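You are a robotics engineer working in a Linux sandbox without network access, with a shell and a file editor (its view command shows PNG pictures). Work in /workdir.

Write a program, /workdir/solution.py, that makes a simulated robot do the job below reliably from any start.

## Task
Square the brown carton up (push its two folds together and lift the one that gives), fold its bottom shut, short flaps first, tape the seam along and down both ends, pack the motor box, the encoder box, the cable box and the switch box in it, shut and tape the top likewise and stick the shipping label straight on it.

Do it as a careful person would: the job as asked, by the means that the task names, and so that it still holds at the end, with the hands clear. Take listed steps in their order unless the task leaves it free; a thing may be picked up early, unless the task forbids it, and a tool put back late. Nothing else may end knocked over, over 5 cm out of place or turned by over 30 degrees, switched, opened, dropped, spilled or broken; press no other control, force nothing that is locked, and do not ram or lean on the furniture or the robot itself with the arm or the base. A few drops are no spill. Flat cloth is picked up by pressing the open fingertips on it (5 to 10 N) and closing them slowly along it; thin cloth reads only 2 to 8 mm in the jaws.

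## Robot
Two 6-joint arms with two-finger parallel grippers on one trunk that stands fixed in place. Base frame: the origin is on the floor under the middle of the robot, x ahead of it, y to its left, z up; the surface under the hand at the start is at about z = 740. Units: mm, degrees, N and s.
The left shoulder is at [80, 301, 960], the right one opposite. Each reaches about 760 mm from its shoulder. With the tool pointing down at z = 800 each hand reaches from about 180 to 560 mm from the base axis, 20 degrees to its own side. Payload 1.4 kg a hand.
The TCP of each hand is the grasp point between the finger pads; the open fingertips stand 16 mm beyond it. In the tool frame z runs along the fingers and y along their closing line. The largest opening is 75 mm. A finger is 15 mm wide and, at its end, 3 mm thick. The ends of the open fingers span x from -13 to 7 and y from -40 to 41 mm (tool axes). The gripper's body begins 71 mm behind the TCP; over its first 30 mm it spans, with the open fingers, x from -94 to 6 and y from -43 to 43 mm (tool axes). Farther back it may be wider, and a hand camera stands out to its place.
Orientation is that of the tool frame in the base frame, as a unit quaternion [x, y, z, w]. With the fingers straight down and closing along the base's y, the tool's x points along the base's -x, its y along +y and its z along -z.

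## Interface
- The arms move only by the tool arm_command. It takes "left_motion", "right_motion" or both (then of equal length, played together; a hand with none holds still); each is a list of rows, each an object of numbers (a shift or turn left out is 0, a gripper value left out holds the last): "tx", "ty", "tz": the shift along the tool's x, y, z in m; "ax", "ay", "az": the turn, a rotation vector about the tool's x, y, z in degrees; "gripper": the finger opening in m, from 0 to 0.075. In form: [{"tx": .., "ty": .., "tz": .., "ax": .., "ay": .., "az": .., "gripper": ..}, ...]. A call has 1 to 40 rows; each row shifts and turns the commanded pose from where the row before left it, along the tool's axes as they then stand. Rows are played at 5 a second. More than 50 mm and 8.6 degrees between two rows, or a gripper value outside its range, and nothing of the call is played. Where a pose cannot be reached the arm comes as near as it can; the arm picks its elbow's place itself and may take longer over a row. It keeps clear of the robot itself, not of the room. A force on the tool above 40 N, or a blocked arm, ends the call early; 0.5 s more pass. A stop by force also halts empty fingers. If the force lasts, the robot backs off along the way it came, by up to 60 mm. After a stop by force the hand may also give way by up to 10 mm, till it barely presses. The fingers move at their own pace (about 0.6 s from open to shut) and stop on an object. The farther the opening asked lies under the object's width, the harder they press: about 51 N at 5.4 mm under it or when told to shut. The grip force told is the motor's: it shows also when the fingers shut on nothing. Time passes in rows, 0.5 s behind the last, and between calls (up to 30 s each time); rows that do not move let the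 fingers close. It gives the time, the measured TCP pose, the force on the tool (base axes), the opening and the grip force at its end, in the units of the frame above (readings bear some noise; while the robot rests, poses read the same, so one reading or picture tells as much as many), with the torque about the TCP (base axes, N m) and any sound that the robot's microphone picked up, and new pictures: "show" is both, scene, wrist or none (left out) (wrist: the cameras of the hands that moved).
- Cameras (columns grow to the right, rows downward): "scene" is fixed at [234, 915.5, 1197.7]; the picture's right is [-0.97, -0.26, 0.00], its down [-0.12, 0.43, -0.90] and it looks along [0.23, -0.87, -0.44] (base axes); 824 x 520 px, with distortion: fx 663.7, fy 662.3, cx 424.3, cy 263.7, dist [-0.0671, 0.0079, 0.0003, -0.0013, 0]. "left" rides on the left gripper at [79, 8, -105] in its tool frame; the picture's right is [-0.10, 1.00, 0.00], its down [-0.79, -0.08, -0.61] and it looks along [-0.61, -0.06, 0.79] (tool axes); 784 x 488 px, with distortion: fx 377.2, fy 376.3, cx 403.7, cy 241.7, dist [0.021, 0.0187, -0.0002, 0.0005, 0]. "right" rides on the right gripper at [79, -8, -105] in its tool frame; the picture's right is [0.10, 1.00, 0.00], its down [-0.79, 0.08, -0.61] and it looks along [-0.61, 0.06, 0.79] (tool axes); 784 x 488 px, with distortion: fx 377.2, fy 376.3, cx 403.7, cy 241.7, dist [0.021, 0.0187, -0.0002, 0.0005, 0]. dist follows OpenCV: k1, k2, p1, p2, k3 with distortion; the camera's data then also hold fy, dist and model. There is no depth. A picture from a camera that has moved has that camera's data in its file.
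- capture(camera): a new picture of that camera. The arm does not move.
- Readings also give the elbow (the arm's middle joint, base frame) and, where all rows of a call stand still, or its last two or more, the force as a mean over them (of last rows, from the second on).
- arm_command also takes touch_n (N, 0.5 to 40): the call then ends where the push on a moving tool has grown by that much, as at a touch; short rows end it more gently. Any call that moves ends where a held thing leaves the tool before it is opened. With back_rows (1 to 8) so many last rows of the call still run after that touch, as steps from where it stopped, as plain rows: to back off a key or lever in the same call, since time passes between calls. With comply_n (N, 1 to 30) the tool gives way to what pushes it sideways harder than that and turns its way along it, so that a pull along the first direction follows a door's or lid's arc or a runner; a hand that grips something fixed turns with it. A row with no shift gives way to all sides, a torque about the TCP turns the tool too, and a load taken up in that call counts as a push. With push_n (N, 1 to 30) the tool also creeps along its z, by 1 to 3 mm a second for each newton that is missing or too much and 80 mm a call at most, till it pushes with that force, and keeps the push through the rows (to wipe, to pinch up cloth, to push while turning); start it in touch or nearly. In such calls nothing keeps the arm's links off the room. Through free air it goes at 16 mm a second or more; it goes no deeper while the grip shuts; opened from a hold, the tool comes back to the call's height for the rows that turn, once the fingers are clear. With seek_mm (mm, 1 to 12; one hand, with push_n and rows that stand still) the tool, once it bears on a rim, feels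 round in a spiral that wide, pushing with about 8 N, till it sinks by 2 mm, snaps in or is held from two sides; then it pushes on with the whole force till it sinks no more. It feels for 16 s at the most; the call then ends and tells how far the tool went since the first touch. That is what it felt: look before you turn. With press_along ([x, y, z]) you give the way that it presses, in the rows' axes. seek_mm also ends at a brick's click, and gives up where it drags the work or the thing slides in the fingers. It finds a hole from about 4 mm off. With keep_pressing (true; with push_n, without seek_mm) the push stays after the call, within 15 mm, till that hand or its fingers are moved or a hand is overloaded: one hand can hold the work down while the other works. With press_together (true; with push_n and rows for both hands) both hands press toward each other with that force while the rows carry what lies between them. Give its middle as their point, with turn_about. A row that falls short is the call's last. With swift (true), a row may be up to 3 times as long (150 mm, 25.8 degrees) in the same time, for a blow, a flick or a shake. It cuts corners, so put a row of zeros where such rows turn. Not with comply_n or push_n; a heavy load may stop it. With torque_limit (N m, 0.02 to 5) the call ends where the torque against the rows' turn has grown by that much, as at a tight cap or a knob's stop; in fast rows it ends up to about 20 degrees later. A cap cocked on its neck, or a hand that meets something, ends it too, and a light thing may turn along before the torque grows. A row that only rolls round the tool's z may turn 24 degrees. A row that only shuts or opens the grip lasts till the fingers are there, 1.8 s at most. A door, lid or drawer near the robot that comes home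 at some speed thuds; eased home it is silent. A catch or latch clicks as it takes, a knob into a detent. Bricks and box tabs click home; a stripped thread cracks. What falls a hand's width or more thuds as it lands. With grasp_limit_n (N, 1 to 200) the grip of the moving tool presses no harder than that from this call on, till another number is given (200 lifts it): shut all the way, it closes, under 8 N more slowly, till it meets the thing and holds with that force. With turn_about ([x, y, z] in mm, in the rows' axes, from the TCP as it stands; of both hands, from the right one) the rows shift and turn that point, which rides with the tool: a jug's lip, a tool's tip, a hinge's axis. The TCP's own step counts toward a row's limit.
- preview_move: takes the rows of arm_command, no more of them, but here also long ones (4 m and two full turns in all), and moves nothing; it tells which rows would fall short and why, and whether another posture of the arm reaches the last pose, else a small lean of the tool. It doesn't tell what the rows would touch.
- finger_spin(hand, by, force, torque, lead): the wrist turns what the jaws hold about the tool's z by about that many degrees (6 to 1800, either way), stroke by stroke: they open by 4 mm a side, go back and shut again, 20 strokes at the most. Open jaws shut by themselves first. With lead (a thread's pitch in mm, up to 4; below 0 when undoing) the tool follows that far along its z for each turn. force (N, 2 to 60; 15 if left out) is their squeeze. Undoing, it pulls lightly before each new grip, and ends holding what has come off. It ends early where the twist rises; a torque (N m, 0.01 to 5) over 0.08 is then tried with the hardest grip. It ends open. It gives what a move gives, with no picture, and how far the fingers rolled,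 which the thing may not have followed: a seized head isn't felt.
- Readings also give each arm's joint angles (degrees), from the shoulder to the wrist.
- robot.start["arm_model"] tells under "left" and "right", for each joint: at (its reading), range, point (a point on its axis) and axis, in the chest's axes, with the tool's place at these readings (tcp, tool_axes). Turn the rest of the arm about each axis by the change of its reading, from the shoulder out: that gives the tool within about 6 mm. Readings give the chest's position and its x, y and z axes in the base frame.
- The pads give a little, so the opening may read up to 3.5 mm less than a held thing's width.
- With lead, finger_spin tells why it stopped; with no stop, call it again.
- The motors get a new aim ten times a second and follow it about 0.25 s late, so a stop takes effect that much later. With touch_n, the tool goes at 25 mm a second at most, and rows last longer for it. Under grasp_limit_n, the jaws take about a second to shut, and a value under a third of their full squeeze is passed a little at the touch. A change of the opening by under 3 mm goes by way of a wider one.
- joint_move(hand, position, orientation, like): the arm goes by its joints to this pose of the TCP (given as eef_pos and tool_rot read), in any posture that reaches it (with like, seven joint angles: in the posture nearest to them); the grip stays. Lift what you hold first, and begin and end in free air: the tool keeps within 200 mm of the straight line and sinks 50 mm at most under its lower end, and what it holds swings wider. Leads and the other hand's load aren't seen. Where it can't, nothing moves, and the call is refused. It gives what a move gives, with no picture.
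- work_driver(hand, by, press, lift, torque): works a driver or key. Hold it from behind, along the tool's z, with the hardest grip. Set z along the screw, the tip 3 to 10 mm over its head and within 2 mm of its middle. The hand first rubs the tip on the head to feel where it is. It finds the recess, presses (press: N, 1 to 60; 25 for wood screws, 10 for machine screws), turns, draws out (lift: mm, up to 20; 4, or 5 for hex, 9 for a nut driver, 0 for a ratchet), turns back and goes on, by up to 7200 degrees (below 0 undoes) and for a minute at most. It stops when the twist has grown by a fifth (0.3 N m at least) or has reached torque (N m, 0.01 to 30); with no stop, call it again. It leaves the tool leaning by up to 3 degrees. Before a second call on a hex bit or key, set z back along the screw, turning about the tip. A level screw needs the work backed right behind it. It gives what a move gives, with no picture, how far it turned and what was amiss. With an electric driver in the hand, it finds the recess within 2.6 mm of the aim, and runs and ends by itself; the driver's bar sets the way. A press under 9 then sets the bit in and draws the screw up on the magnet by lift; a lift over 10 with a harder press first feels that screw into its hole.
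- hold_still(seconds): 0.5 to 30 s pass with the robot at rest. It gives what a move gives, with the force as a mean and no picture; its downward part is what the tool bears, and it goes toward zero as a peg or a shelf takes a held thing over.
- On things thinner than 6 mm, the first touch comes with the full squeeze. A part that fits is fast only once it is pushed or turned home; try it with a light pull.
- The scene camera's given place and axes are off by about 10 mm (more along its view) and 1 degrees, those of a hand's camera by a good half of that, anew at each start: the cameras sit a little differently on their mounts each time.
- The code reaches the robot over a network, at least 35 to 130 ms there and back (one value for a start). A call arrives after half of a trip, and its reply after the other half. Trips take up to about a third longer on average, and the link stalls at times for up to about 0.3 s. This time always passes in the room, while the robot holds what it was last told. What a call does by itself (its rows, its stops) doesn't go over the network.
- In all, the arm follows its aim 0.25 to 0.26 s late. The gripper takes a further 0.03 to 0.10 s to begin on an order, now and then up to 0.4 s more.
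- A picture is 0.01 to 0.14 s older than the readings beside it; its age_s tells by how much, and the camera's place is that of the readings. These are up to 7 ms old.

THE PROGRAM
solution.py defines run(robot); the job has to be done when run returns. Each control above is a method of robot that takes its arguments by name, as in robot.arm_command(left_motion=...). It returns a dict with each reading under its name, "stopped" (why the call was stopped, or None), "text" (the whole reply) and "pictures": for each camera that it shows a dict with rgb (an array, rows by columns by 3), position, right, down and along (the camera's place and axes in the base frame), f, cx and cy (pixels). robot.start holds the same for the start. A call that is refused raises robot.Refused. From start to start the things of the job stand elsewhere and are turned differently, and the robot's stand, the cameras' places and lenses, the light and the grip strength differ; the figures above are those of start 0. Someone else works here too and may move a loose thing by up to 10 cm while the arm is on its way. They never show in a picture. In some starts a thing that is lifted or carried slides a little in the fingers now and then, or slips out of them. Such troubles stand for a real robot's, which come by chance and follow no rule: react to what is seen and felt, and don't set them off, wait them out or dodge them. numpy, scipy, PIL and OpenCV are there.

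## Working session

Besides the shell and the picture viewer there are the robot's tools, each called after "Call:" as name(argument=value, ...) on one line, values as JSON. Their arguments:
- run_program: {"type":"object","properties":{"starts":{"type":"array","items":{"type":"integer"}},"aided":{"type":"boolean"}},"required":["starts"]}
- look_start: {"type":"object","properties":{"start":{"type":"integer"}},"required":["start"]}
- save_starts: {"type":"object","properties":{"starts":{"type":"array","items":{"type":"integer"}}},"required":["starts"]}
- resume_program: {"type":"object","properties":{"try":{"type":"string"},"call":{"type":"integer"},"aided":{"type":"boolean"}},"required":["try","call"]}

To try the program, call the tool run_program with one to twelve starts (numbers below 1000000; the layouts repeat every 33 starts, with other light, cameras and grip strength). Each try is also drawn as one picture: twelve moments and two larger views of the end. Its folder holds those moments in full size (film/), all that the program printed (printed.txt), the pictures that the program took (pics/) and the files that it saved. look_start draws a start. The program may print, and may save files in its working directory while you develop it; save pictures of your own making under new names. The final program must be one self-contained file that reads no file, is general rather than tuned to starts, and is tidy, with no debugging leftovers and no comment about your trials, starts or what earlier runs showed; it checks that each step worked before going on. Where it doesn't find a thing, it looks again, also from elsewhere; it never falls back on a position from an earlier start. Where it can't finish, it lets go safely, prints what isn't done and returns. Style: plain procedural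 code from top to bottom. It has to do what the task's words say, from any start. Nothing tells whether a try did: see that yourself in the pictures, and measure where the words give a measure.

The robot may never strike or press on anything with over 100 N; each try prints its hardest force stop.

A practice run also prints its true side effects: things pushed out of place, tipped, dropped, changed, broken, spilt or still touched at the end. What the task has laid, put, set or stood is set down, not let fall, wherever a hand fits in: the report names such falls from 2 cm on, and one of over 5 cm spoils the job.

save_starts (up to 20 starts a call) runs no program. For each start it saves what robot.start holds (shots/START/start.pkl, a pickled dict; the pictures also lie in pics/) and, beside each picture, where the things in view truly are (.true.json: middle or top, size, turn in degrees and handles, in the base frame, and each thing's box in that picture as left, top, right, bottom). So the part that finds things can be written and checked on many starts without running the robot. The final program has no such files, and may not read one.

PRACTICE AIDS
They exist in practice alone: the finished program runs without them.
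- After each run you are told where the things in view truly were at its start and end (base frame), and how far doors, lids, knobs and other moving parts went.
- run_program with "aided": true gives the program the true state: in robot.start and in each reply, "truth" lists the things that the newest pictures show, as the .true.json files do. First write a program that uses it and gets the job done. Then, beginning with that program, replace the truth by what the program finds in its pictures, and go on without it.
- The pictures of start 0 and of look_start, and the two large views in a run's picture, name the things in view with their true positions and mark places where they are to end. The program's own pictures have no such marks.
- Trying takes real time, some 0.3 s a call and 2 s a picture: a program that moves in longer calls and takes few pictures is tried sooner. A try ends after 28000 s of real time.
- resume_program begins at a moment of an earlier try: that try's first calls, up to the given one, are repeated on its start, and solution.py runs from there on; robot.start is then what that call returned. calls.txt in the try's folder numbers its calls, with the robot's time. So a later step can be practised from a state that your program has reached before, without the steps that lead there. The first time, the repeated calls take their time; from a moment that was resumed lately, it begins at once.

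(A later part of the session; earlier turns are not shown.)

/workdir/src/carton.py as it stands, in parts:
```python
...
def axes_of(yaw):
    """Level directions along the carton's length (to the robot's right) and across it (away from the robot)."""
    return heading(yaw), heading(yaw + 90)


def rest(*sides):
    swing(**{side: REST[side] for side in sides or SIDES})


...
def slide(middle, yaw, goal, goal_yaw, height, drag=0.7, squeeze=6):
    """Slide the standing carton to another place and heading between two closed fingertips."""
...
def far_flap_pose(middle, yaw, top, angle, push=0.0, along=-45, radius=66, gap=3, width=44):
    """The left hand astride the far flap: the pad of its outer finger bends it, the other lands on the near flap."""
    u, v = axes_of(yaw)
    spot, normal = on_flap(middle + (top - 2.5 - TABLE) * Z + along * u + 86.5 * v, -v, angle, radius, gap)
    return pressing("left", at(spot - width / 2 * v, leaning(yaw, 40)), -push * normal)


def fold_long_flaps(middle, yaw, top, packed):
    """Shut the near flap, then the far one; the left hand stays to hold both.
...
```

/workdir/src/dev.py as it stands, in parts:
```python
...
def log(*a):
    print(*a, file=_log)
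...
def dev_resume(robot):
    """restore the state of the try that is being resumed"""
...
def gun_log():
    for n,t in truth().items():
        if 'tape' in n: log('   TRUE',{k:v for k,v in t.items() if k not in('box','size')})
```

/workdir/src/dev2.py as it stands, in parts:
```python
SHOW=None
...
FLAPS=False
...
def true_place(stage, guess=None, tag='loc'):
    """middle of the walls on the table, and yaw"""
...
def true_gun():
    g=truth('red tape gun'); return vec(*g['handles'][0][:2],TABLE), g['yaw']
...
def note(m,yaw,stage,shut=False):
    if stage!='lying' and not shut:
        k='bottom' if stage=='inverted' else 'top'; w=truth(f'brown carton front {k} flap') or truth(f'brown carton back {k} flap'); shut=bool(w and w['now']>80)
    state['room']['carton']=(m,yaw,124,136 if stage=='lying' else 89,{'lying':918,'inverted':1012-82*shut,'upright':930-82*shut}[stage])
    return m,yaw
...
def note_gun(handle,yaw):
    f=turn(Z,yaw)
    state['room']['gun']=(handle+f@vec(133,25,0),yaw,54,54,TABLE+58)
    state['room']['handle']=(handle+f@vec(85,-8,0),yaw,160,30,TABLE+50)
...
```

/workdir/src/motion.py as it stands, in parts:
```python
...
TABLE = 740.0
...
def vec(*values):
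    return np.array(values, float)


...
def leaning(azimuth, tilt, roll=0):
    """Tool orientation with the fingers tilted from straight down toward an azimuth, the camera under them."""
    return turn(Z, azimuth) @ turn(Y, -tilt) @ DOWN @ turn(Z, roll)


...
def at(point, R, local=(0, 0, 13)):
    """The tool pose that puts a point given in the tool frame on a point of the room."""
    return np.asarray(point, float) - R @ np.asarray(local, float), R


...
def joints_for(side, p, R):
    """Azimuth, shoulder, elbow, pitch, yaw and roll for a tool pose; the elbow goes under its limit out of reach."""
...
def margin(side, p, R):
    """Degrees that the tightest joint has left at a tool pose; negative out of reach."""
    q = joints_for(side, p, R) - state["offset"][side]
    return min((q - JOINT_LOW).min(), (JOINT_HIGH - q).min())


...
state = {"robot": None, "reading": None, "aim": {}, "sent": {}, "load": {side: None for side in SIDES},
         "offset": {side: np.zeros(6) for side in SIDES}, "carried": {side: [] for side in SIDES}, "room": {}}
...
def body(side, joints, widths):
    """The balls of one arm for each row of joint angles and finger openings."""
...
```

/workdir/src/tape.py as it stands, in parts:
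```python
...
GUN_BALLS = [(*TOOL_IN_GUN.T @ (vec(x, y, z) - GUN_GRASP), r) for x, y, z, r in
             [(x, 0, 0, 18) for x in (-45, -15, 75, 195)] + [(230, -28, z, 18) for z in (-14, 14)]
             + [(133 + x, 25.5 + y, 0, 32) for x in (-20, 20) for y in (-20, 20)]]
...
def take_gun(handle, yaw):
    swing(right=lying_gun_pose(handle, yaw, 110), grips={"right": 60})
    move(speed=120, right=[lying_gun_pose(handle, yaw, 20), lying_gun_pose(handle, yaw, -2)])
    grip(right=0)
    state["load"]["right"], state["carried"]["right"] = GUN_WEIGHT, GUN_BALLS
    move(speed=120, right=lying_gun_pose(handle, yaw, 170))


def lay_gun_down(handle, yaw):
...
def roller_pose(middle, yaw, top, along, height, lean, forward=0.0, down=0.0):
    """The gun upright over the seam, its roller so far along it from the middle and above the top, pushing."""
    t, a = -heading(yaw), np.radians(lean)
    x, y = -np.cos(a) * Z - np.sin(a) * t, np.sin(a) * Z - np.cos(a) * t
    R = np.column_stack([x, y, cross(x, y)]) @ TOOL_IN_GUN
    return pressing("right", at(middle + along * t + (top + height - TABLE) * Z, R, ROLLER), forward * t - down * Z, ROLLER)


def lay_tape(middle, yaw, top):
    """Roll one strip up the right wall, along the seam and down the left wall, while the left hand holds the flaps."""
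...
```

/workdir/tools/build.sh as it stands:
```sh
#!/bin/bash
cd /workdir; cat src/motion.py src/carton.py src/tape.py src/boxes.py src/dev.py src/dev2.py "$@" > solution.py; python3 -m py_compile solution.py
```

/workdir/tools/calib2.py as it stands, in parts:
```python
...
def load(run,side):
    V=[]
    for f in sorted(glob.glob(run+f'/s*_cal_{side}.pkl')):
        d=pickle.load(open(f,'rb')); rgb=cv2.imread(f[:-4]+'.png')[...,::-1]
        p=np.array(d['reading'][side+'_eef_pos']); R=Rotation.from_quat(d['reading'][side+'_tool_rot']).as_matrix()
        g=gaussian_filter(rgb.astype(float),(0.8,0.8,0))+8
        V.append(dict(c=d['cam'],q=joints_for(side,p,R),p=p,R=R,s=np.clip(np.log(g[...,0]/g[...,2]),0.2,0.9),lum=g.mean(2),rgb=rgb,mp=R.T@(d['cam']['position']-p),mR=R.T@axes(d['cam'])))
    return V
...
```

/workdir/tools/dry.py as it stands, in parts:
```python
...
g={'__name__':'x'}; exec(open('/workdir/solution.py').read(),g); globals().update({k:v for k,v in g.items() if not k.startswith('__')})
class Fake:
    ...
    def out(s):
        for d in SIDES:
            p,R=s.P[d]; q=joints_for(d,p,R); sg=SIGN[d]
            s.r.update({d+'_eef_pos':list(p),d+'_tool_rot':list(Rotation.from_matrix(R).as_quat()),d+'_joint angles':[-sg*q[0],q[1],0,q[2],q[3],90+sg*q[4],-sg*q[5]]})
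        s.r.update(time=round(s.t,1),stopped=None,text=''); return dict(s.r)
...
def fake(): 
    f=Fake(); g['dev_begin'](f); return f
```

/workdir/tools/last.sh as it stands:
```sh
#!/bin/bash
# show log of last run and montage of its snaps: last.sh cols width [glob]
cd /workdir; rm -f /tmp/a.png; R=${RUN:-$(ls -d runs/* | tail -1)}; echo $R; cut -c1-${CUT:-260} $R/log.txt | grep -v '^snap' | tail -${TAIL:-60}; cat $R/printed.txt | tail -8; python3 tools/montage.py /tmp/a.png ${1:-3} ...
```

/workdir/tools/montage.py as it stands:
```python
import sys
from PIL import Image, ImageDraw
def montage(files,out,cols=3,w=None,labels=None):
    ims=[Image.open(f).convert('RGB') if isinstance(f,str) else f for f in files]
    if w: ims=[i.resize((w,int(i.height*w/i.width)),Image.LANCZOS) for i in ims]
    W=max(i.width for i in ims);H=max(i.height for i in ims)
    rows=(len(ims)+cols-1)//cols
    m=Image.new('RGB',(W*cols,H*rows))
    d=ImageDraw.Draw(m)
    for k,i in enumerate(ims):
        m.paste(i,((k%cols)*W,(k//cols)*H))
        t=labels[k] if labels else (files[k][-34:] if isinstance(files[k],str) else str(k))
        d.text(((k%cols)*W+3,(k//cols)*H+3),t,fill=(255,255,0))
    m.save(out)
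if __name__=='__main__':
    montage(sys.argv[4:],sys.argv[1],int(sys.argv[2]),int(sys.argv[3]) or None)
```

```bash
cd /workdir; cat tools/dry.py; cat /tmp/d5.py; CUT=200 TAIL=45 tools/last.sh 4 450 | tail -50
```

```text
"""dry run of solution.py with a fake robot: reports low margins and row-limit errors"""
import sys,pickle,numpy as np,os
os.chdir('/tmp'); 
g={'__name__':'x'}; exec(open('/workdir/solution.py').read(),g); globals().update({k:v for k,v in g.items() if not k.startswith('__')})
class Fake:
    Refused=Exception
    def __init__(s):
        s.start=pickle.load(open('/workdir/shots/4/start.pkl','rb')); s.r=dict(s.start); s.t=0
        s.P={d:(np.array(s.r[d+'_eef_pos']),Rotation.from_quat(s.r[d+'_tool_rot']).as_matrix()) for d in SIDES}; s.trace=[]
    def out(s):
        for d in SIDES:
            p,R=s.P[d]; q=joints_for(d,p,R); sg=SIGN[d]
            s.r.update({d+'_eef_pos':list(p),d+'_tool_rot':list(Rotation.from_matrix(R).as_quat()),d+'_joint angles':[-sg*q[0],q[1],0,q[2],q[3],90+sg*q[4],-sg*q[5]]})
        s.r.update(time=round(s.t,1),stopped=None,text=''); return dict(s.r)
    def arm_command(s,**k):
        n=0
        for d in SIDES:
            for r in k.get(d+'_motion',[]):
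                p,R=s.P[d]; t=np.array([r['tx'],r['ty'],r['tz']])*1000; a=np.array([r['ax'],r['ay'],r['az']])
                if np.linalg.norm(t)>50 or np.linalg.norm(a)>8.6: print('ROW TOO LONG',d,t,a,p)
                s.P[d]=(p+R@t,R@from_rotvec(a))
                if 'gripper' in r: s.r[d+'_gripper_width']=r['gripper']*1000
            n=max(n,len(k.get(d+'_motion',[])))
        s.t+=n*0.2+0.6; return s.out()
    def hold_still(s,seconds): s.t+=seconds; return s.out()
g['log']=lambda *a: print(*a) if not str(a[0]).startswith('#') else None
g['dev']=lambda *a,**k: None
def fake(): 
    f=Fake(); g['dev_begin'](f); return f
exec(open('/workdir/tools/dry.py').read())
g['log']=lambda *a:None
rec={}; tag=['']
_p=g['play']
def play2(paths,grips=None,**o):
    sw=sys._getframe(1).f_code.co_name=='swing'; n=1 if sw else len(next(iter(paths.values())))
    J={s:np.array([joints_for(s,*p) for p in (paths[s][-n:] if s in paths else [aim(s)]*n)]) for s in SIDES}
    W={s:np.full(n,(grips or {}).get(s,opening(s))) for s in SIDES}
    keep=state['room']; state['room']={}
    for s in paths:
        G=gaps_along(J,W,[s]).min(0); m=min(margin(s,*p) for p in paths[s][-n:]); k=tag[0]+' '+s[0]; rec[k]=np.minimum(rec.get(k,999),[m,*G])
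    state['room']=keep
    return _p(paths,grips,**o)
g['play']=play2; g['check_reach']=lambda *a:None; g['pressing']=lambda s,p,*a:p
def T(t): tag[0]=t
for ts,yaw in (((425,0),-42),):
    f=fake(); ts=vec(*ts,TABLE); room=state['room']; room.clear(); rec.clear(); print(ts,yaw)
    room['carton']=(ts,yaw,124,89,930)
    for gr in PACKING_GRASPS:
      for n in STACKED_ON: T(f'pack{gr[0]}'); rest(); pack_box(n,gr,ts,yaw)
    T('short'); room.clear(); fold_short_flaps(vec(400,20,TABLE),-90,848,True)
    for top in (930,848):
        room['carton']=(ts,yaw,124,89,top+82); T('');rest()
        T(f'long{top}'); fold_long_flaps(ts,yaw,top,top<900); room['carton']=(ts,yaw,124,89,top)
    print('  '.join(f'{k}: margin {v[0]:.0f} arms {v[1]:.0f} plat {v[3]:.0f}\n' for k,v in rec.items()))
#276 t=546.7 rt=95  R[ 586.8 -146.4 1082.3] e[-2.6 -0.8  4.3] F[ 2.9  0.2 -1.8] w21.8 
#277 t=548.1 rt=98  R[ 576.2 -135.4  975.8] e[-2.6 -0.3 -0.2] F[ 1.4 -0.8 -2.8] w21.8 
      ROLL [-170  -62    0] s -167 z -62 v -3
#278 t=550.5 rt=105  R[ 552.5 -112.7  971.9] e[ 44.3 -37.4  23.3] F[ 7.2 -5.6 -2.9] w22.0 heard: rip
      ROLL [-136.   -62.1    0.     7. ] s -131 z -65 v -5
#279 t=551.8 rt=110  R[ 552.  -110.7 1002.5] e[ 45.3 -39.8  16.5] F[ 5.8 -6.1 -5.4] w22.0 heard: snap, rip
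      ROLL [-130.5  -30.     0.     7.    -0.5] s -131 z -35 v -3
#280 t=553.0 rt=113  R[ 552.4 -110.5 1030.5] e[ 45.  -39.8  15.7] F[ 8.1 -3.6 -4.5] w22.0 heard: rip
      ROLL [-130.5   -2.1    0.     7.    -0.5] s -131 z -7 v -4
   TRUE c[490.0, 64.0, 792.0] yaw-45.0 tilt90 bato=90.3 frto=90.3 leto=91.0 lewa=88.1 rito=90.0
#282 t=555.5 rt=121  R[ 534.5  -90.3 1063.4] e[ 0.9 -0.4 -0.5] F[ 3.3 -0.1 -2.7] w21.8 
      ROLL [-119.5   24.     4. ] s -118 z 24 v -0
#283 t=557.9 rt=128  R[ 529.9  -93.3 1045. ] e[13.8  9.5 65.1] F[-1.5 -0.5  3. ] w21.8 heard: rip
      ROLL [-125.   12.    4.    0.    8.] s -113 z 6 v -13
#284 t=560.7 rt=136  R[ 445.6   -5.9 1047. ] e[26.1  9.4 72.1] F[ 0.7 -1.6  3.7] w21.8 heard: rip, rip
      ROLL [-10  12  10   0   8] s -22 z 6 v -7
   TRUE c[490.0, 64.0, 792.0] yaw-45.0 tilt90 bato=90.3 frto=90.3 leto=91.0 lewa=88.1 rito=90.0
#286 t=563.1 rt=143  L[378.2  51.6 881.8] e[ 2.6 -1.7  4.4] F[ 0.9 -0.5 -0.3] w43.7 
#287 t=564.7 rt=147  L[479.8 107.2 892.4] e[-0.3 -0.   4.9] F[-5.   0.5 -0.2] w0.0 
#288 t=568.2 rt=156  R[ 307.3  131.6 1024.1] e[13.1  0.1 49.3] F[ 0.8 -1.3  4.7] w21.8 heard: rip, rip, rip
      ROLL [95 12 38  0  8] s 83 z 8 v -9
#289 t=569.2 rt=159  L[429.1  53.9 878.1] e[ 2.  -0.3  2.6] F[ 5.2 -0.9 -0.3] w0.0 
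#290 t=572.0 rt=166  L[412.2  68.2 852.5] e[ 39.  -39.3  78.7] F[ 1.3  0.6 20.2] w0.0 
#291 t=573.5 rt=170  R[ 277.2  160.4 1017.1] e[11.6 -5.1 43.4] F[0.5 2.5 3.4] w21.8 heard: rip
      ROLL [126.3  12.   42.    0.    8. ] s 113 z 8 v -11
#292 t=575.7 rt=176  R[ 250.9  189.1 1019.5] e[  9.5 -13.1  37.7] F[ 0.9 -2.  -4.6] w21.8 right hand out of reach, approached as far as the arm can: row 8 (row 8: the arm would meet the other arm; sho
      ROLL [149.5 -14.   50. ] s 142 z 17 v -3
#293 t=576.9 rt=179  R[ 256.4  185.5 1027.3] e[-20.   31.   93.9] F[-0.3 -0.9 -4.5] w21.8 right hand out of reach, approached as far as the arm can: row 3 (row 3: the arm would meet the other arm; sho
      ROLL [139.5 -47.3  50.   -7. ] s 128 z 31 v -1
   TRUE c[491.0, 64.0, 792.0] yaw-45.0 tilt90 bato=90.3 frto=90.3 leto=91.0 lewa=88.1 rito=90.0
#295 t=578.1 rt=184  R[ 259.7  182.  1033.7] e[-24.4  36.9 109.9] F[ 1.4  3.2 -5.2] w21.8 right hand out of reach, approached as far as the arm can: row 3 (row 3: the arm would meet the other arm; sho
      ROLL [139.5 -64.   46.   -7. ] s 121 z 39 v -0
   TRUE c[491.0, 64.0, 792.0] yaw-45.0 tilt90 babo=90.0 bato=90.2 frto=90.3 leto=91.0 lewa=88.1 rito=90.0
#297 t=579.2 rt=189  R[ 262.4  184.7 1031.9] e[ 18.6 -15.2  17.2] F[-0.5  5.2 -4.9] w21.8 right hand out of reach, approached as far as the arm can: row 2 (row 2: the arm would meet the other arm; sho
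      ROLL [230 -22  22] s 128 z 31 v 11
   TRUE c[491.0, 64.0, 792.0] yaw-45.0 tilt90 bato=90.2 frto=90.3 leto=91.0 lewa=88.1 rito=90.0
#299 t=580.0 rt=193  L[411.9  68.1 852.2] e[-43.5 -14.3 -45.3] F[ 1.4 -0.2 20.1] w0.0 left hand out of reach, approached as far as the arm can: row 1 (row 1: the arm would meet the other arm; short by
   PLAN rest 0.0s gap -7 l:carton ends -7 l:carton, 69 arms
#300 t=580.8 rt=194  L[411.9  68.1 852.2] e[ 121.9 -261.9 -187.8] F[ 0.9 -0.6 19.9] w0.0 left hand out of reach, approached as far as the arm can: row 1 (row 1: the arm would meet the other arm; short
   PLAN lay_gun_down 0.4s gap -3 arms ends -3 arms, 109 r:feeder
#301 t=582.0 rt=200  R[ 265.4  182.  1034.4] e[-115.1  593.   104.4] F[-0.3  5.8 -6.2] w21.8 right hand out of reach, approached as far as the arm can: row 1 (row 1: the arm would meet the other arm; 
   LOW MARGIN right -56.8 [ 339.4 -199.2  868.3] [ -3.9  -0.8 148.8  22.4  44.  172.7]
  File "solution.py", line 958, in play
    return _play(paths, grips, **options)
  File "solution.py", line 206, in play
    check_reach(side, path)
    ~~~~~~~~~~~^^^^^^^^^^^^
  File "solution.py", line 188, in check_reach
    raise Failed(f"the {side} hand cannot reach {np.round(p)}")
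<run_path>.Failed: the right hand cannot reach [ 323. -115.  905.]
```

```bash
cd /workdir; cat > /tmp/d11.py <<'E'
exec(open('/workdir/tools/dry.py').read())
f=fake(); state['carried']['right']=GUN_BALLS
P=g['pressing']; g['check_reach']=lambda *a:None
def pair(L,R,wl=0):
    bl,rl=body('left',joints_for('left',*L)[None],np.array([wl])); br,rr=body('right',joints_for('right',*R)[None],np.array([22.]))
    D=np.linalg.norm(bl[0][:,None]-br[0][None],axis=2)-rl[:,None]-rr[None]; return D.min()
def plat(p):
    q=joints_for('right',*p)[None]; b,r=body('right',q,np.array([22.])); d=b[0][:-17]; r=r[:-17]
    over=np.stack([abs(d[:,0])-156,abs(d[:,1])-430,d[:,2]-892]); return (np.linalg.norm(np.maximum(over,0),axis=0)+np.minimum(over.max(0),0)-r).min()
top=848; out=[]
for x in range(410,471,10):
  for y in range(-60,1,15):
    for yaw in (-32,-36,-40,-44):
        m=vec(x,y,740); u,v=axes_of(yaw)
        spot=m+(top+2-TABLE)*Z-30*u+28*v; L=at(spot,leaning(-90,55,-42)); Lc=P('left',L,-20*(Z+0.2*u))
        A=[];B=[];M=[];C=[]
        for pt in ((113,8,42),(149,17,48),(149,-14,50),(136,-60,46),(165,-54,40),(195,-42,32),(230,-22,22)):
            R=roller_pose(m,yaw,top,*pt); A.append(pair(Lc,R)); B.append(plat(R)); M.append(margin('right',*R))
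        for tp in (848,930):
          for pt in ((-185,40,0),(-170,-62,0),(-136,-62,0),(-136,22,2),(-10,12,10),(149,-14,50),(136,-60,46),(230,-22,22)):
            C.append(margin('right',*roller_pose(m,yaw,tp,*pt)))
        fm=min(margin('left',*far_flap_pose(m,yaw,tp,a,gap=10,radius=r)) for tp in (848,930) for a,r in ((0,125),(0,61),(90,66)))
        out.append((min(min(A),min(B)),x,y,yaw,min(A),min(B),min(M),min(C),fm,margin('left',*L)))
print('x y yaw arms plat margin_last margin_all far steady')
for o in sorted(out,reverse=True):
    if o[0]>8 and min(o[6:])>3: print(np.round(o[1:]))
E
python3 /tmp/d11.py | head -50
```

```text
x y yaw arms plat margin_last margin_all far steady
[470. -60. -32.  22.  38.  27.   6.  34.  40.]
[470. -45. -32.  22.  38.  31.   6.  35.  39.]
[470. -30. -32.  21.  38.  32.   5.  36.  39.]
[470.   0. -32.  20.  38.  35.   6.  37.  37.]
[470. -15. -32.  20.  38.  33.   6.  36.  38.]
[450. -60. -32.  21.  20.  26.  14.  36.  41.]
[450. -45. -32.  20.  20.  30.  15.  36.  40.]
[450. -30. -32.  19.  20.  32.  15.  37.  39.]
[450.   0. -32.  19.  20.  35.  14.  38.  37.]
[450. -15. -32.  19.  20.  34.  15.  37.  38.]
[470. -60. -36.  17.  40.  32.  13.  33.  40.]
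[460. -60. -36.  16.  31.  32.  23.  34.  40.]
[450. -60. -36.  16.  22.  32.  30.  35.  41.]
[470. -45. -36.  16.  40.  33.  14.  34.  39.]
[470. -30. -36.  16.  40.  35.  14.  35.  39.]
[460. -45. -36.  16.  31.  33.  24.  35.  40.]
[460. -30. -36.  16.  31.  35.  24.  36.  39.]
[450. -45. -36.  16.  22.  34.  30.  36.  40.]
[460. -15. -36.  16.  31.  36.  24.  36.  38.]
[450. -30. -36.  15.  22.  35.  31.  36.  39.]
[450. -15. -36.  15.  22.  36.  31.  37.  38.]
[440. -60. -36.  16.  13.  32.  32.  36.  41.]
[440. -15. -36.  14.  13.  36.  36.  37.  38.]
[440. -45. -36.  15.  13.  34.  34.  37.  40.]
[440. -30. -36.  14.  13.  35.  35.  37.  39.]
[470. -15. -36.  13.  40.  36.  14.  35.  38.]
[440. -45. -32.  19.  12.  30.  24.  37.  40.]
[440. -60. -32.  21.  12.  26.  24.  36.  41.]
[440. -30. -32.  19.  12.  32.  25.  37.  39.]
[440.   0. -32.  19.  12.  35.  24.  38.  38.]
[440. -15. -32.  18.  12.  34.  24.  38.  38.]
[440.   0. -36.  12.  13.  38.  36.  37.  37.]
[470. -60. -40.  11.  43.  35.  29.  32.  40.]
[450.   0. -36.  11.  22.  38.  30.  37.  37.]
[460. -60. -40.  11.  34.  35.  35.  33.  40.]
[450. -60. -40.  11.  25.  35.  35.  34.  41.]
[460. -45. -40.  11.  34.  36.  36.  34.  39.]
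[440. -60. -40.  10.  16.  35.  35.  35.  41.]
[450. -45. -40.  10.  25.  36.  36.  35.  40.]
[440. -45. -40.  10.  16.  36.  36.  36.  40.]
[440. -30. -40.  10.  16.  38.  38.  36.  39.]
[470. -45. -40.   9.  43.  36.  30.  33.  39.]
[460.   0. -36.   8.  31.  38.  23.  36.  37.]
```

```bash
cd /workdir; sed -i 's/^for ts,yaw in .*/for ts,yaw in (((435,-10),-35),((435,10),-35),((410,0),-42),((400,10),-45)):/' /tmp/d5.py; python3 /tmp/d5.py
cat > exp/p19.py <<'E'
def run(robot):
    global SHOW,FLAPS
    dev_resume(robot); FLAPS=True; SHOW=('tape_up','tape_half','tape_wall','tape_end','tape_cut','done')
    m,yaw=vec(423.6,4.4,740),-44; note(m,yaw,'upright'); state['robot'].quiet=True
    slide(m,yaw,vec(435,-10,740),-35,822,1.5,9); note(vec(435,-10,740),-35,'upright')
    m,yaw=true_place('upright',vec(435,-10,740)); log(m,yaw)
    fold_long_flaps(m,yaw,848,True); m,yaw=true_place('upright'); log(m,yaw)
    h,gy=true_gun(); log(h,gy); state['room'].pop('gun'); state['room'].pop('handle')
    take_gun(h,gy); state['robot'].quiet=False
    lay_tape(m,yaw,848); state['robot'].quiet=True
    rest('left'); lay_gun_down(h,gy); note_gun(h,gy)
    true_place('upright',m); gun_log()
E
tools/build.sh exp/p19.py
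```

```text
[435. -10. 740.] -35
pack28 l: margin 15 arms 217 plat 72
  pack28 r: margin 14 arms 498 plat 117
  pack20 l: margin 15 arms 218 plat 70
  pack20 r: margin 14 arms 498 plat 117
  short l: margin 19 arms 33 plat 99
  short r: margin 21 arms 33 plat 99
   l: margin 15 arms 498 plat 117
   r: margin 14 arms 498 plat 117
  long930 l: margin 31 arms 18 plat 104
  long930 r: margin 31 arms 18 plat 107
  long848 l: margin 17 arms 11 plat 79
  long848 r: margin 50 arms 9 plat 98

[435.  10. 740.] -35
pack28 l: margin 15 arms 233 plat 75
  pack28 r: margin 14 arms 498 plat 117
  pack20 l: margin 15 arms 235 plat 74
  pack20 r: margin 14 arms 498 plat 117
  short l: margin 19 arms 33 plat 99
  short r: margin 21 arms 33 plat 99
   l: margin 15 arms 498 plat 117
   r: margin 14 arms 498 plat 117
  long930 l: margin 32 arms 18 plat 106
  long930 r: margin 33 arms 18 plat 105
  long848 l: margin 26 arms 11 plat 85
  long848 r: margin 50 arms 9 plat 94

[410.   0. 740.] -42
pack28 l: margin 15 arms 205 plat 78
  pack28 r: margin 14 arms 498 plat 117
  pack20 l: margin 15 arms 207 plat 77
  pack20 r: margin 14 arms 498 plat 117
  short l: margin 19 arms 33 plat 99
  short r: margin 21 arms 33 plat 99
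   l: margin 15 arms 498 plat 117
   r: margin 14 arms 498 plat 117
  long930 l: margin 32 arms 18 plat 106
  long930 r: margin 37 arms 18 plat 110
  long848 l: margin 28 arms 11 plat 84
  long848 r: margin 38 arms 9 plat 61

[400.  10. 740.] -45
pack28 l: margin 15 arms 207 plat 81
  pack28 r: margin 14 arms 498 plat 117
  pack20 l: margin 15 arms 208 plat 80
  pack20 r: margin 14 arms 498 plat 117
  short l: margin 19 arms 33 plat 99
  short r: margin 21 arms 33 plat 99
   l: margin 15 arms 498 plat 117
   r: margin 14 arms 498 plat 117
  long930 l: margin 32 arms 18 plat 108
  long930 r: margin 39 arms 18 plat 110
  long848 l: margin 31 arms 11 plat 81
  long848 r: margin 35 arms 9 plat 46
```

Call:
resume_program(try="075_start4", call=255, aided=true)

```text
start 4: the program ran to its end; ended at 625 s after 60 calls; force stops 0; side effects: none; picture: runs/079_start4/film.png
truly, at the start (base frame, mm): brown carton middle [430.0, 105.0, 742.0], turned -90.0 degrees; motor box middle [492.0, 329.0, 760.0], turned -51.0 degrees; brown carton inside top [385.0, 105.0, 828.0], turned -90.0 degrees; encoder box middle [512.0, 459.0, 757.0], turned -89.0 degrees; cable box middle [634.0, 184.0, 754.0], turned -118.0 degrees; switch box middle [625.0, 440.0, 755.0], turned 146.0 degrees; shipping label middle [625.0, -335.0, 815.0], turned -90.0 degrees; tennis ball middle [360.0, 500.0, 777.0], turned -90.0 degrees; brown carton back bottom flap middle [336.0, -65.0, 752.0], turned to 0.0 degrees (shut 90.0, open 0.0); brown carton right bottom flap middle [340.0, -100.0, 745.0], turned to -0.0 degrees (shut 90.0, open 0.0); white dish middle [360.0, 500.0, 751.0], turned -90.0 degrees; brown carton back wall middle [430.0, -65.0, 752.0], turned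 to 178.0 degrees (shut 90.0, open 0.0); brown carton front bottom flap middle [336.0, 105.0, 742.0], turned to 0.0 degrees (shut 90.0, open 0.0); brown carton right wall middle [430.0, -100.0, 745.0], turned to 2.0 degrees (shut 90.0, open 0.0); blue shorts middle [26.0, 643.0, 766.0], its own corners (two of the hem, then the upper outer ends) [[76.0, 628.0, 741.0], [-6.0, 598.0, 741.0], [-17.0, 655.0, 761.0], [-9.0, 674.0, 741.0]], the middle of its top edge [-56.0, 623.0, 759.0], 28% lying open; brown carton left bottom flap middle [340.0, 140.0, 749.0], turned to 0.0 degrees (shut 90.0, open 0.0)
truly, at the end (base frame, mm): brown carton middle [466.0, 84.0, 792.0], turned -60.0 degrees; shipping label middle [625.0, -335.0, 815.0], turned -90.0 degrees; brown carton back top flap middle [356.0, 14.0, 843.0], turned to 90.3 degrees (shut 90.0, open 0.0); brown carton left top flap middle [355.0, 108.0, 838.0], turned to 91.1 degrees (shut 90.0, open 0.0); brown carton right top flap middle [430.0, -31.0, 839.0], turned to 90.0 degrees (shut 90.0, open 0.0); brown carton back wall middle [318.0, -7.0, 792.0], turned to 92.2 degrees (shut 90.0, open 0.0); brown carton left wall middle [332.0, 144.0, 792.0], turned to 87.8 degrees (shut 90.0, open 0.0); brown carton right wall middle [452.0, -68.0, 792.0], turned to 87.8 degrees (shut 90.0, open 0.0); brown carton front top flap middle [429.0, 63.0, 843.0], turned to 90.3 degrees (shut 90.0, open 0.0); red tape gun middle [418.0, -327.0, 769.0], turned 51.0 degrees; tennis ball middle [360.0, 500.0, 777.0], turned -90.0 degrees; white dish middle [360.0, 500.0, 751.0], turned -90.0 degrees
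truly, parts that move: brown carton back bottom flap turns from 90 (shut) to 0 (open) degrees: 0 at the start, 0 to 0 on the way, 0 at the end; brown carton right bottom flap turns from 90 (shut) to 0 (open) degrees: -0 at the start, -0 to 89.7 on the way, 89.7 at the end; brown carton back wall turns from 90 (shut) to 0 (open) degrees: 178 at the start, 92.2 to 178 on the way, 92.2 at the end; brown carton front bottom flap turns from 90 (shut) to 0 (open) degrees: 0 at the start, 0 to 90 on the way, 90 at the end; brown carton right wall turns from 90 (shut) to 0 (open) degrees: 2 at the start, 2 to 87.8 on the way, 87.8 at the end; brown carton left bottom flap turns from 90 (shut) to 0 (open) degrees: 0 at the start, 0 to 0 on the way, 0 at the end; brown carton back top flap turns from 90 (shut) to 0 (open) degrees: -1.2 at the start, -1.2 to 90.3 on the way, 90.3 at the end; brown carton left top flap turns from 90 (shut) to 0 (open) degrees: 91.3 at the start, 90.9 to 101 on the way, 91.1 at the end
```

```bash
cd /workdir; CUT=170 TAIL=48 tools/last.sh 4 450
```

```text
runs/079_start4
resumed /workdir/runs/075_start4/states.pkl 255
   TRUE c[463.0, 86.0, 792.0] yaw-60.0 tilt90 bato=-1.2 frbo=90.0 frto=0.4 leto=91.4 lewa=87.8 ribo=89.7 rito=60.7
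[387.7  42.5 740. ] -60.0
   TRUE c[466.0, 84.0, 792.0] yaw-60.0 tilt90 bato=90.3 frto=90.3 leto=91.2 lewa=87.8 rito=90.0
[390.7  40.5 740. ] -60.0
[ 351. -445.  740.] 49.0
#281 t=567.8 rt=107  R[ 508.9 -144.3 1077.5] e[ 1.2 -0.  -0.5] F[ 0.7 -0.6 -3.9] w21.8 
#282 t=569.2 rt=109  R[ 500.2 -130.8  977.6] e[0.  0.4 1.6] F[-1.  -0.7 -3.3] w21.8 
      ROLL [-170  -62    0] s -169 z -60 v -1
#283 t=571.2 rt=113  R[ 483.4 -100.2  973.4] e[ 29.4 -37.8   5.9] F[ 4.5 -6.8 -3.2] w22.0 heard: rip
      ROLL [-136.   -63.8    0.     7. ] s -130 z -64 v -1
#284 t=572.8 rt=116  R[ 481.7  -99.3 1003.7] e[ 28.9 -42.8  -3.6] F[ 7.5 -4.7 -4.5] w22.0 heard: snap, rip
      ROLL [-130.2  -30.     0.     7.    -0.5] s -130 z -34 v -2
#285 t=573.9 rt=118  R[ 481.6  -99.1 1029.5] e[ 28.9 -42.7  -4.7] F[ 3.8 -7.  -6.5] w22.0 heard: rip
      ROLL [-130.2   -3.3    0.     7.    -0.5] s -130 z -8 v -2
   TRUE c[466.0, 84.0, 792.0] yaw-60.0 tilt90 bato=90.3 frto=90.3 leto=91.1 lewa=87.8 rito=90.0
#287 t=576.3 rt=125  R[ 468.3  -75.2 1059.3] e[ 0.2  0.4 -4.5] F[-0.5 -0.6 -6. ] w21.8 
      ROLL [-119.2   24.     4. ] s -117 z 20 v -1
#288 t=578.8 rt=132  R[ 466.6  -80.1 1045.3] e[19.8 15.  69.3] F[-0.3  1.3  6.1] w21.8 heard: rip
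      ROLL [-125.2   12.     4.     0.     8. ] s -121 z 6 v -12
#289 t=581.6 rt=139  R[ 404.9   27.9 1048.9] e[17.9  9.8 66.2] F[-0.2 -1.7  2.8] w21.8 heard: rip, rip
      ROLL [-10  12  10   0   8] s -27 z 8 v -7
   TRUE c[466.0, 84.0, 792.0] yaw-60.0 tilt90 bato=90.3 frto=90.3 leto=91.1 lewa=87.8 rito=90.0
#291 t=583.9 rt=144  L[356.3 103.7 882.7] e[3.6 0.5 5.3] F[ 1.7 -2.5 -0.1] w44.5 
#292 t=585.4 rt=148  L[464.7 128.  893.9] e[-0.2 -0.6  6.5] F[ 0.1 -0.8 -0.1] w0.0 
#293 t=589.2 rt=155  R[ 310.5  196.1 1025.5] e[ 10.6 -11.8  41.2] F[1.4 0.  2.5] w21.8 right hand out of reach, approached as far as the arm can: row 16 (row 16: the arm 
      ROLL [95 12 38  0  8] s 81 z 10 v -6
#294 t=590.2 rt=157  L[404.5  93.6 881.1] e[4.6 2.5 5.7] F[ 3.   1.  -0.5] w0.0 
#295 t=592.7 rt=163  L[390.3 109.8 852.7] e[ 33.3 -33.1  69.3] F[ 0.1  0.1 21.9] w0.0 
#296 t=593.5 rt=165  R[ 310.5  197.1 1025.8] e[ 33.  -54.2  47.1] F[ 1.  -2.5  0.4] w21.8 right hand out of reach, approached as far as the arm can: row 1 (row 1: the arm
      ROLL [129.2  12.   42.    0.    8. ] s 82 z 9 v -5
#297 t=594.3 rt=167  R[ 310.5  197.1 1025.8] e[ 49.  -85.1  44. ] F[-0.3 -2.5  2. ] w21.8 right hand out of reach, approached as far as the arm can: row 1 (row 1: the arm
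      ROLL [149.8 -14.   50. ] s 82 z 9 v -5
#298 t=595.1 rt=169  R[ 310.5  197.1 1025.8] e[ 18.9 -33.8  82.4] F[ 1.9 -2.4  2. ] w21.8 right hand out of reach, approached as far as the arm can: row 1 (row 1: the arm
      ROLL [139.8 -39.5  50.   -7. ] s 82 z 9 v -5
   TRUE c[466.0, 84.0, 792.0] yaw-60.0 tilt90 bato=90.3 frto=90.3 leto=91.1 lewa=87.8 rito=90.0
#300 t=595.9 rt=172  R[ 310.5  197.1 1025.8] e[ 13.6 -21.5 100.8] F[-0.1 -2.5  2.2] w21.8 right hand out of reach, approached as far as the arm can: row 1 (row 1: the arm
      ROLL [139.8 -64.   46.   -7. ] s 82 z 9 v -5
   TRUE c[466.0, 84.0, 792.0] yaw-60.0 tilt90 bato=90.3 frto=90.3 leto=91.1 lewa=87.8 rito=90.0
#302 t=596.8 rt=176  R[ 310.5  197.1 1025.8] e[ 47.1 -81.8  11. ] F[-0.1 -1.4  0.7] w21.8 right hand out of reach, approached as far as the arm can: row 1 (row 1: the arm
      ROLL [230 -22  22] s 82 z 9 v -5
   TRUE c[466.0, 84.0, 792.0] yaw-60.0 tilt90 bato=90.3 frto=90.3 leto=91.1 lewa=87.8 rito=90.0
#304 t=598.5 rt=181  L[433.7 113.3 904.3] e[-0.9  2.2  6.8] F[-3.4 -1.5 -0.5] w0.0 
   PLAN rest 0.2s gap 11 arms ends 11 arms, 34 arms
   PLAN lay_gun_down 0.3s gap -1 r:carton ends -1 r:carton, 109 r:feeder
   TRUE c[466.0, 84.0, 792.0] yaw-60.0 tilt90 bato=90.3 frto=90.3 leto=91.1 lewa=87.8 rito=90.0
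   TRUE {'name': 'red tape gun', 'centre': [418.0, -327.0, 769.0], 'yaw': 51.0, 'tilt': 0, 'foot_top_z': [740.0, 798.0], 'handles': [[373.0, -411.0, 769.0]]}
```

View /tmp/a.png

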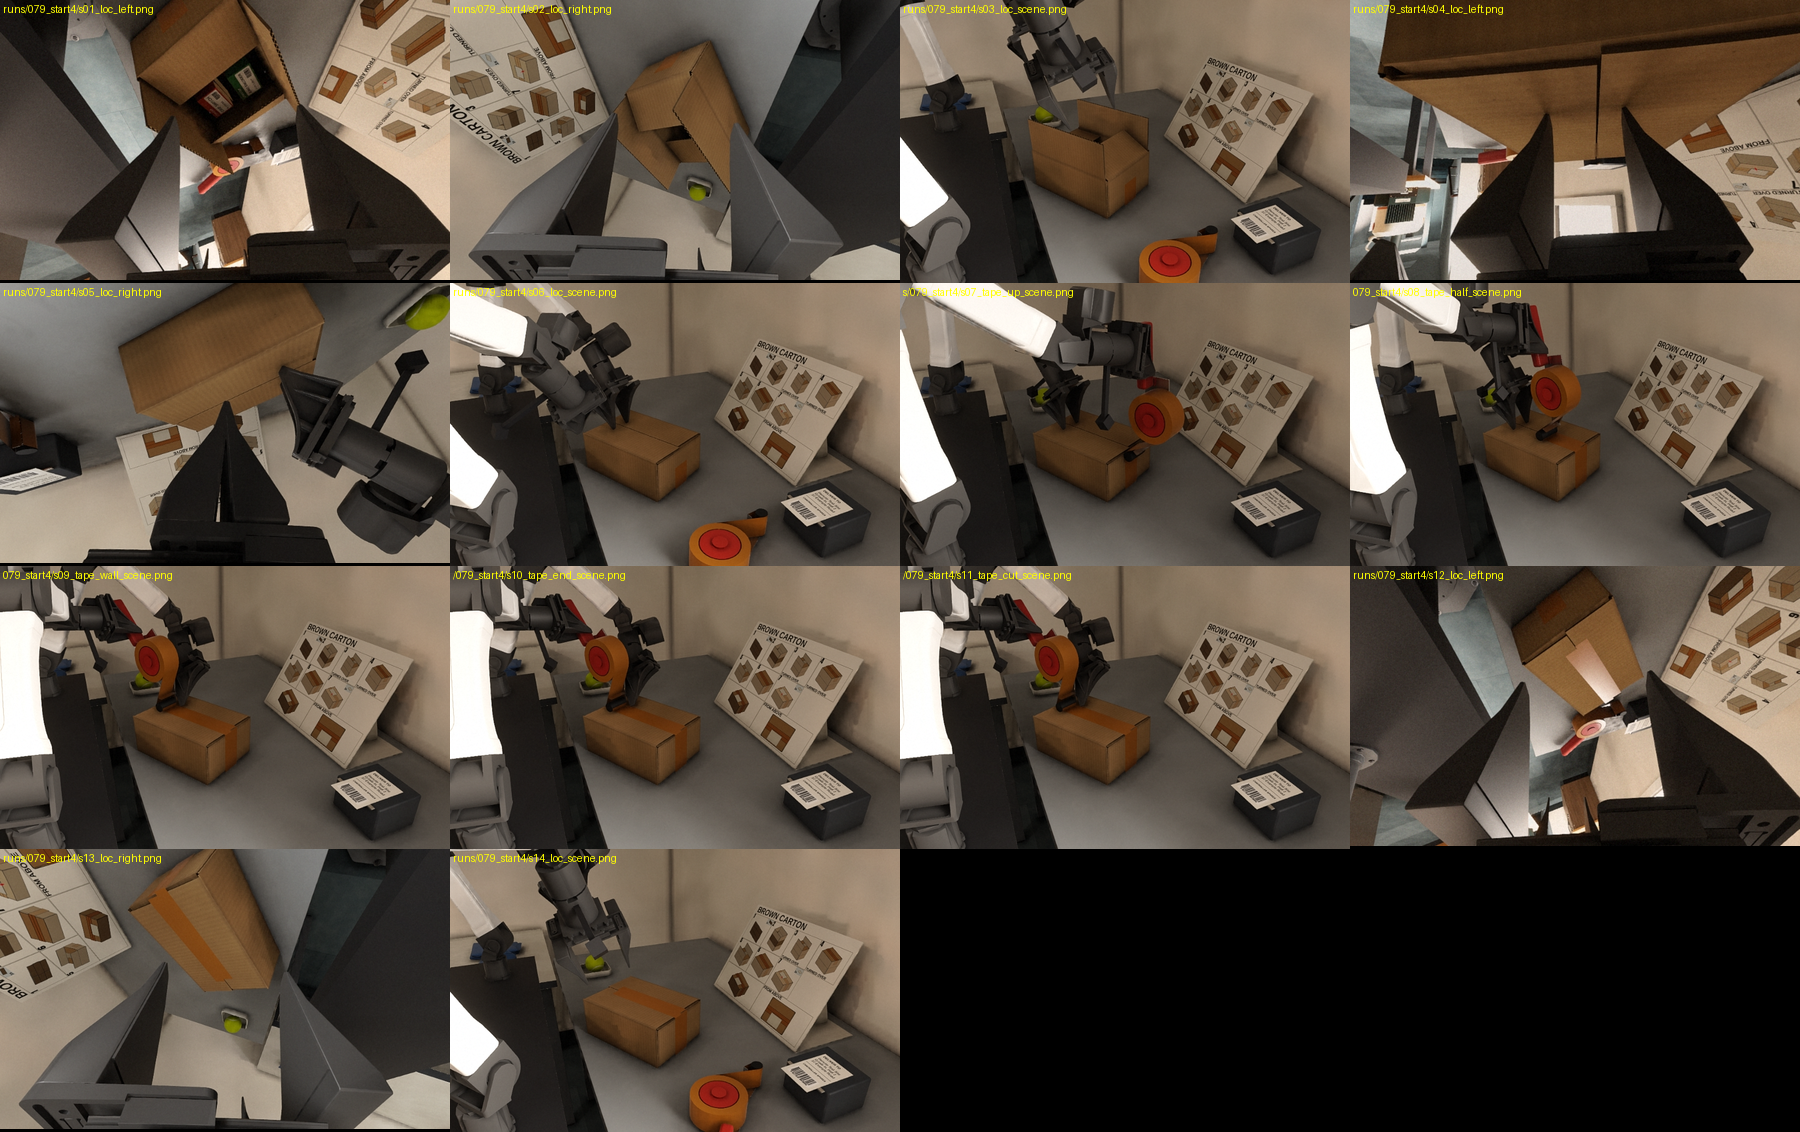

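```bash
cd /workdir; sed -n 250,272p runs/079_start4/calls.txt | cut -c1-150; python3 - <<'E'
import pickle,numpy as np
np.set_printoptions(precision=1,suppress=True)
with open('runs/079_start4/states.pkl','rb') as fh:
    for i in range(7):
        n,t,lp,rp,keep,lost=pickle.load(fh); print(n,t,lp,rp,keep['aim']['left'][0],keep['aim']['right'][0],lost)
E
tail -12 runs/075_start4/log.txt | cut -c1-200; ls runs/079_start4/film
```

```text
250 485.4 s capture
251 489.0 s arm_command
252 490.9 s arm_command
253 494.7 s arm_command
254 496.6 s arm_command
255 502.9 s arm_command
256 510.1 s arm_command
257 512.3 s arm_command
258 514.6 s arm_command
259 516.3 s arm_command
260 523.5 s arm_command
261 523.5 s capture
262 523.6 s capture
263 523.7 s capture
264 527.2 s arm_command
265 528.4 s arm_command
266 531.4 s arm_command
267 536.8 s arm_command
268 539.1 s arm_command
269 540.4 s arm_command
270 541.5 s arm_command
271 545.3 s arm_command
272 546.9 s arm_command
256 510.1 [308.6, 119.3, 837.7] [528.4, -111.9, 829.8] [308.1 117.2 832.6] [ 532.8 -113.   829.7] []
257 512.3 [368.9, 82.4, 874.0] [470.4, -69.9, 829.1] [370.9  76.2 873.4] [467.6 -64.5 833.8] []
258 514.6 [369.0, 43.0, 885.7] [489.7, -59.7, 839.5] [368.2  40.1 881.4] [496.7 -60.9 837.2] []
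259 516.3 [313.0, 78.9, 843.2] [549.8, -103.0, 831.0] [304.9  82.2 832.6] [ 559.6 -107.7  829.7] []
260 523.5 [320.7, 201.0, 1049.1] [318.1, -227.2, 1047.4] [ 325.4  197.1 1046.5] [ 325.4 -217.1 1046.5] []
264 527.2 [444.5, 14.3, 978.3] [266.4, -47.9, 952.5] [448.8   8.6 971.7] [267.9 -42.7 953.9] []
265 528.4 [449.3, 7.8, 906.9] [293.2, -30.3, 916.5] [452.5   2.1 899.7] [293.9 -27.7 915.9] []
#263 t=515.9 rt=106  L[454.8  16.3 820.1] e[ 32.1 -21.6  55.5] F[-2.   1.9 14.9] w0.0 R[421.2 -52.5 849.1] e[67.6 45.6 75.4] F[-0.5  0.  17.1] w0.0 
snap s10_near90_scene call 264
   TRUE c[485.0, 67.0, 792.0] yaw-44.0 tilt90 bato=90.3 frto=-1.4 lebo=89.7 leto=91.3 lewa=89.4 ribo=89.7 rito=90.0
#265 t=518.5 rt=112  L[483.2  -3.7 976.1] e[1.4 2.2 9.7] F[-4.1  3.7 -1.7] w0.0 
#266 t=520.1 rt=115  L[439.1  96.6 931.1] e[2.2 1.5 9.7] F[-0.3 -0.6  2.2] w43.7 
#267 t=523.9 rt=122  L[395.1  59.1 876.2] e[45.8 -1.9 42.3] F[2.7 3.  8.9] w44.3 R[428.8 -48.1 849.1] e[67.7 45.9 72.4] F[-0.4  1.6 14.9] w0.0 
snap s11_far80_scene call 268
   TRUE c[473.0, 62.0, 792.0] yaw-39.0 tilt90 babo=90.0 bato=90.3 frto=54.2 lebo=89.7 leto=91.1 lewa=89.4 ribo=89.7 rito=90.0
#269 t=526.1 rt=127  L[390.1  62.2 860.6] e[ 89.4 -45.3  77.8] F[-1.6  1.9 22.9] w45.7 
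#270 t=528.9 rt=132  R[ 323.8 -152.1  926.3] e[2.2 1.  0.2] F[1.7 1.3 0. ] w0.0 
snap s12_short_scene call 271
   TRUE c[473.0, 62.0, 792.0] yaw-39.0 tilt90 bato=53.0 frto=63.2 lebo=89.8 leto=91.1 lewa=89.4 ribo=89.7 rito=87.9
00_497s.png
01_523s.png
02_524s.png
03_550s.png
04_574s.png
05_582s.png
06_582s.png
07_595s.png
08_596s.png
09_597s.png
10_625s.png
11_625s.png
```

```bash
cd /workdir; python3 - <<'E'
import cv2,numpy as np
R='runs/079_start4/'
def c(f,x0,y0,x1,y1,s): 
    i=cv2.imread(R+f)[y0:y1,x0:x1]; i=cv2.resize(i,(500,500),interpolation=cv2.INTER_CUBIC); return np.clip(i*s,0,255).astype('uint8')
cv2.imwrite('/tmp/a.png',np.hstack([c('s06_loc_scene.png',340,280,480,420,1.6),c('s14_loc_scene.png',340,280,480,420,1.6),c('s13_loc_right.png',200,0,480,280,1.6)]))
E
grep -n "heard" runs/06[12]*/log.txt | cut -c1-200 | head -20
```

```text
runs/061_start4/log.txt:7:#87 [-133.7  -30.     0.     6.5   -0.5] s -134 z -40 v -6 ['heard: rip'] 
runs/061_start4/log.txt:8:#88 [-133.7    4.9    0.     6.5   -0.5] s -135 z -7 v -6 ['heard: rip'] 
runs/061_start4/log.txt:13:#91 [-118.8   12.     4.     0.     8. ] s -109 z 8 v -4 ['heard: rip'] 
runs/061_start4/log.txt:17:#93 [-92.8  12.    5.    0.    8. ] s -99 z 8 v -2 ['heard: rip'] 
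runs/061_start4/log.txt:18:#94 [-10  12  10   0   8] s -18 z 8 v -2 ['heard: rip, rip'] 
runs/062_start4/log.txt:5:#98 [95 12 38  0  8] s 84 z 12 v -6 ['heard: rip, rip, rip'] 
runs/062_start4/log.txt:9:#102 [121.4  12.   42.    0.    8. ] s 107 z 12 v -8 ['heard: rip'] 
runs/062_start4/log.txt:14:#105 [136.   -5.9  55.   -7. ] s 122 z 7 v -9 ['heard: rip'] 
runs/062_start4/log.txt:19:#108 [136 -66  55  -7] s 128 z -61 v -6 ['heard: rip'] 
runs/062_start4/log.txt:23:#110 [235 -58  23] s 238 z -64 v 0 ['heard: snap'] 
```

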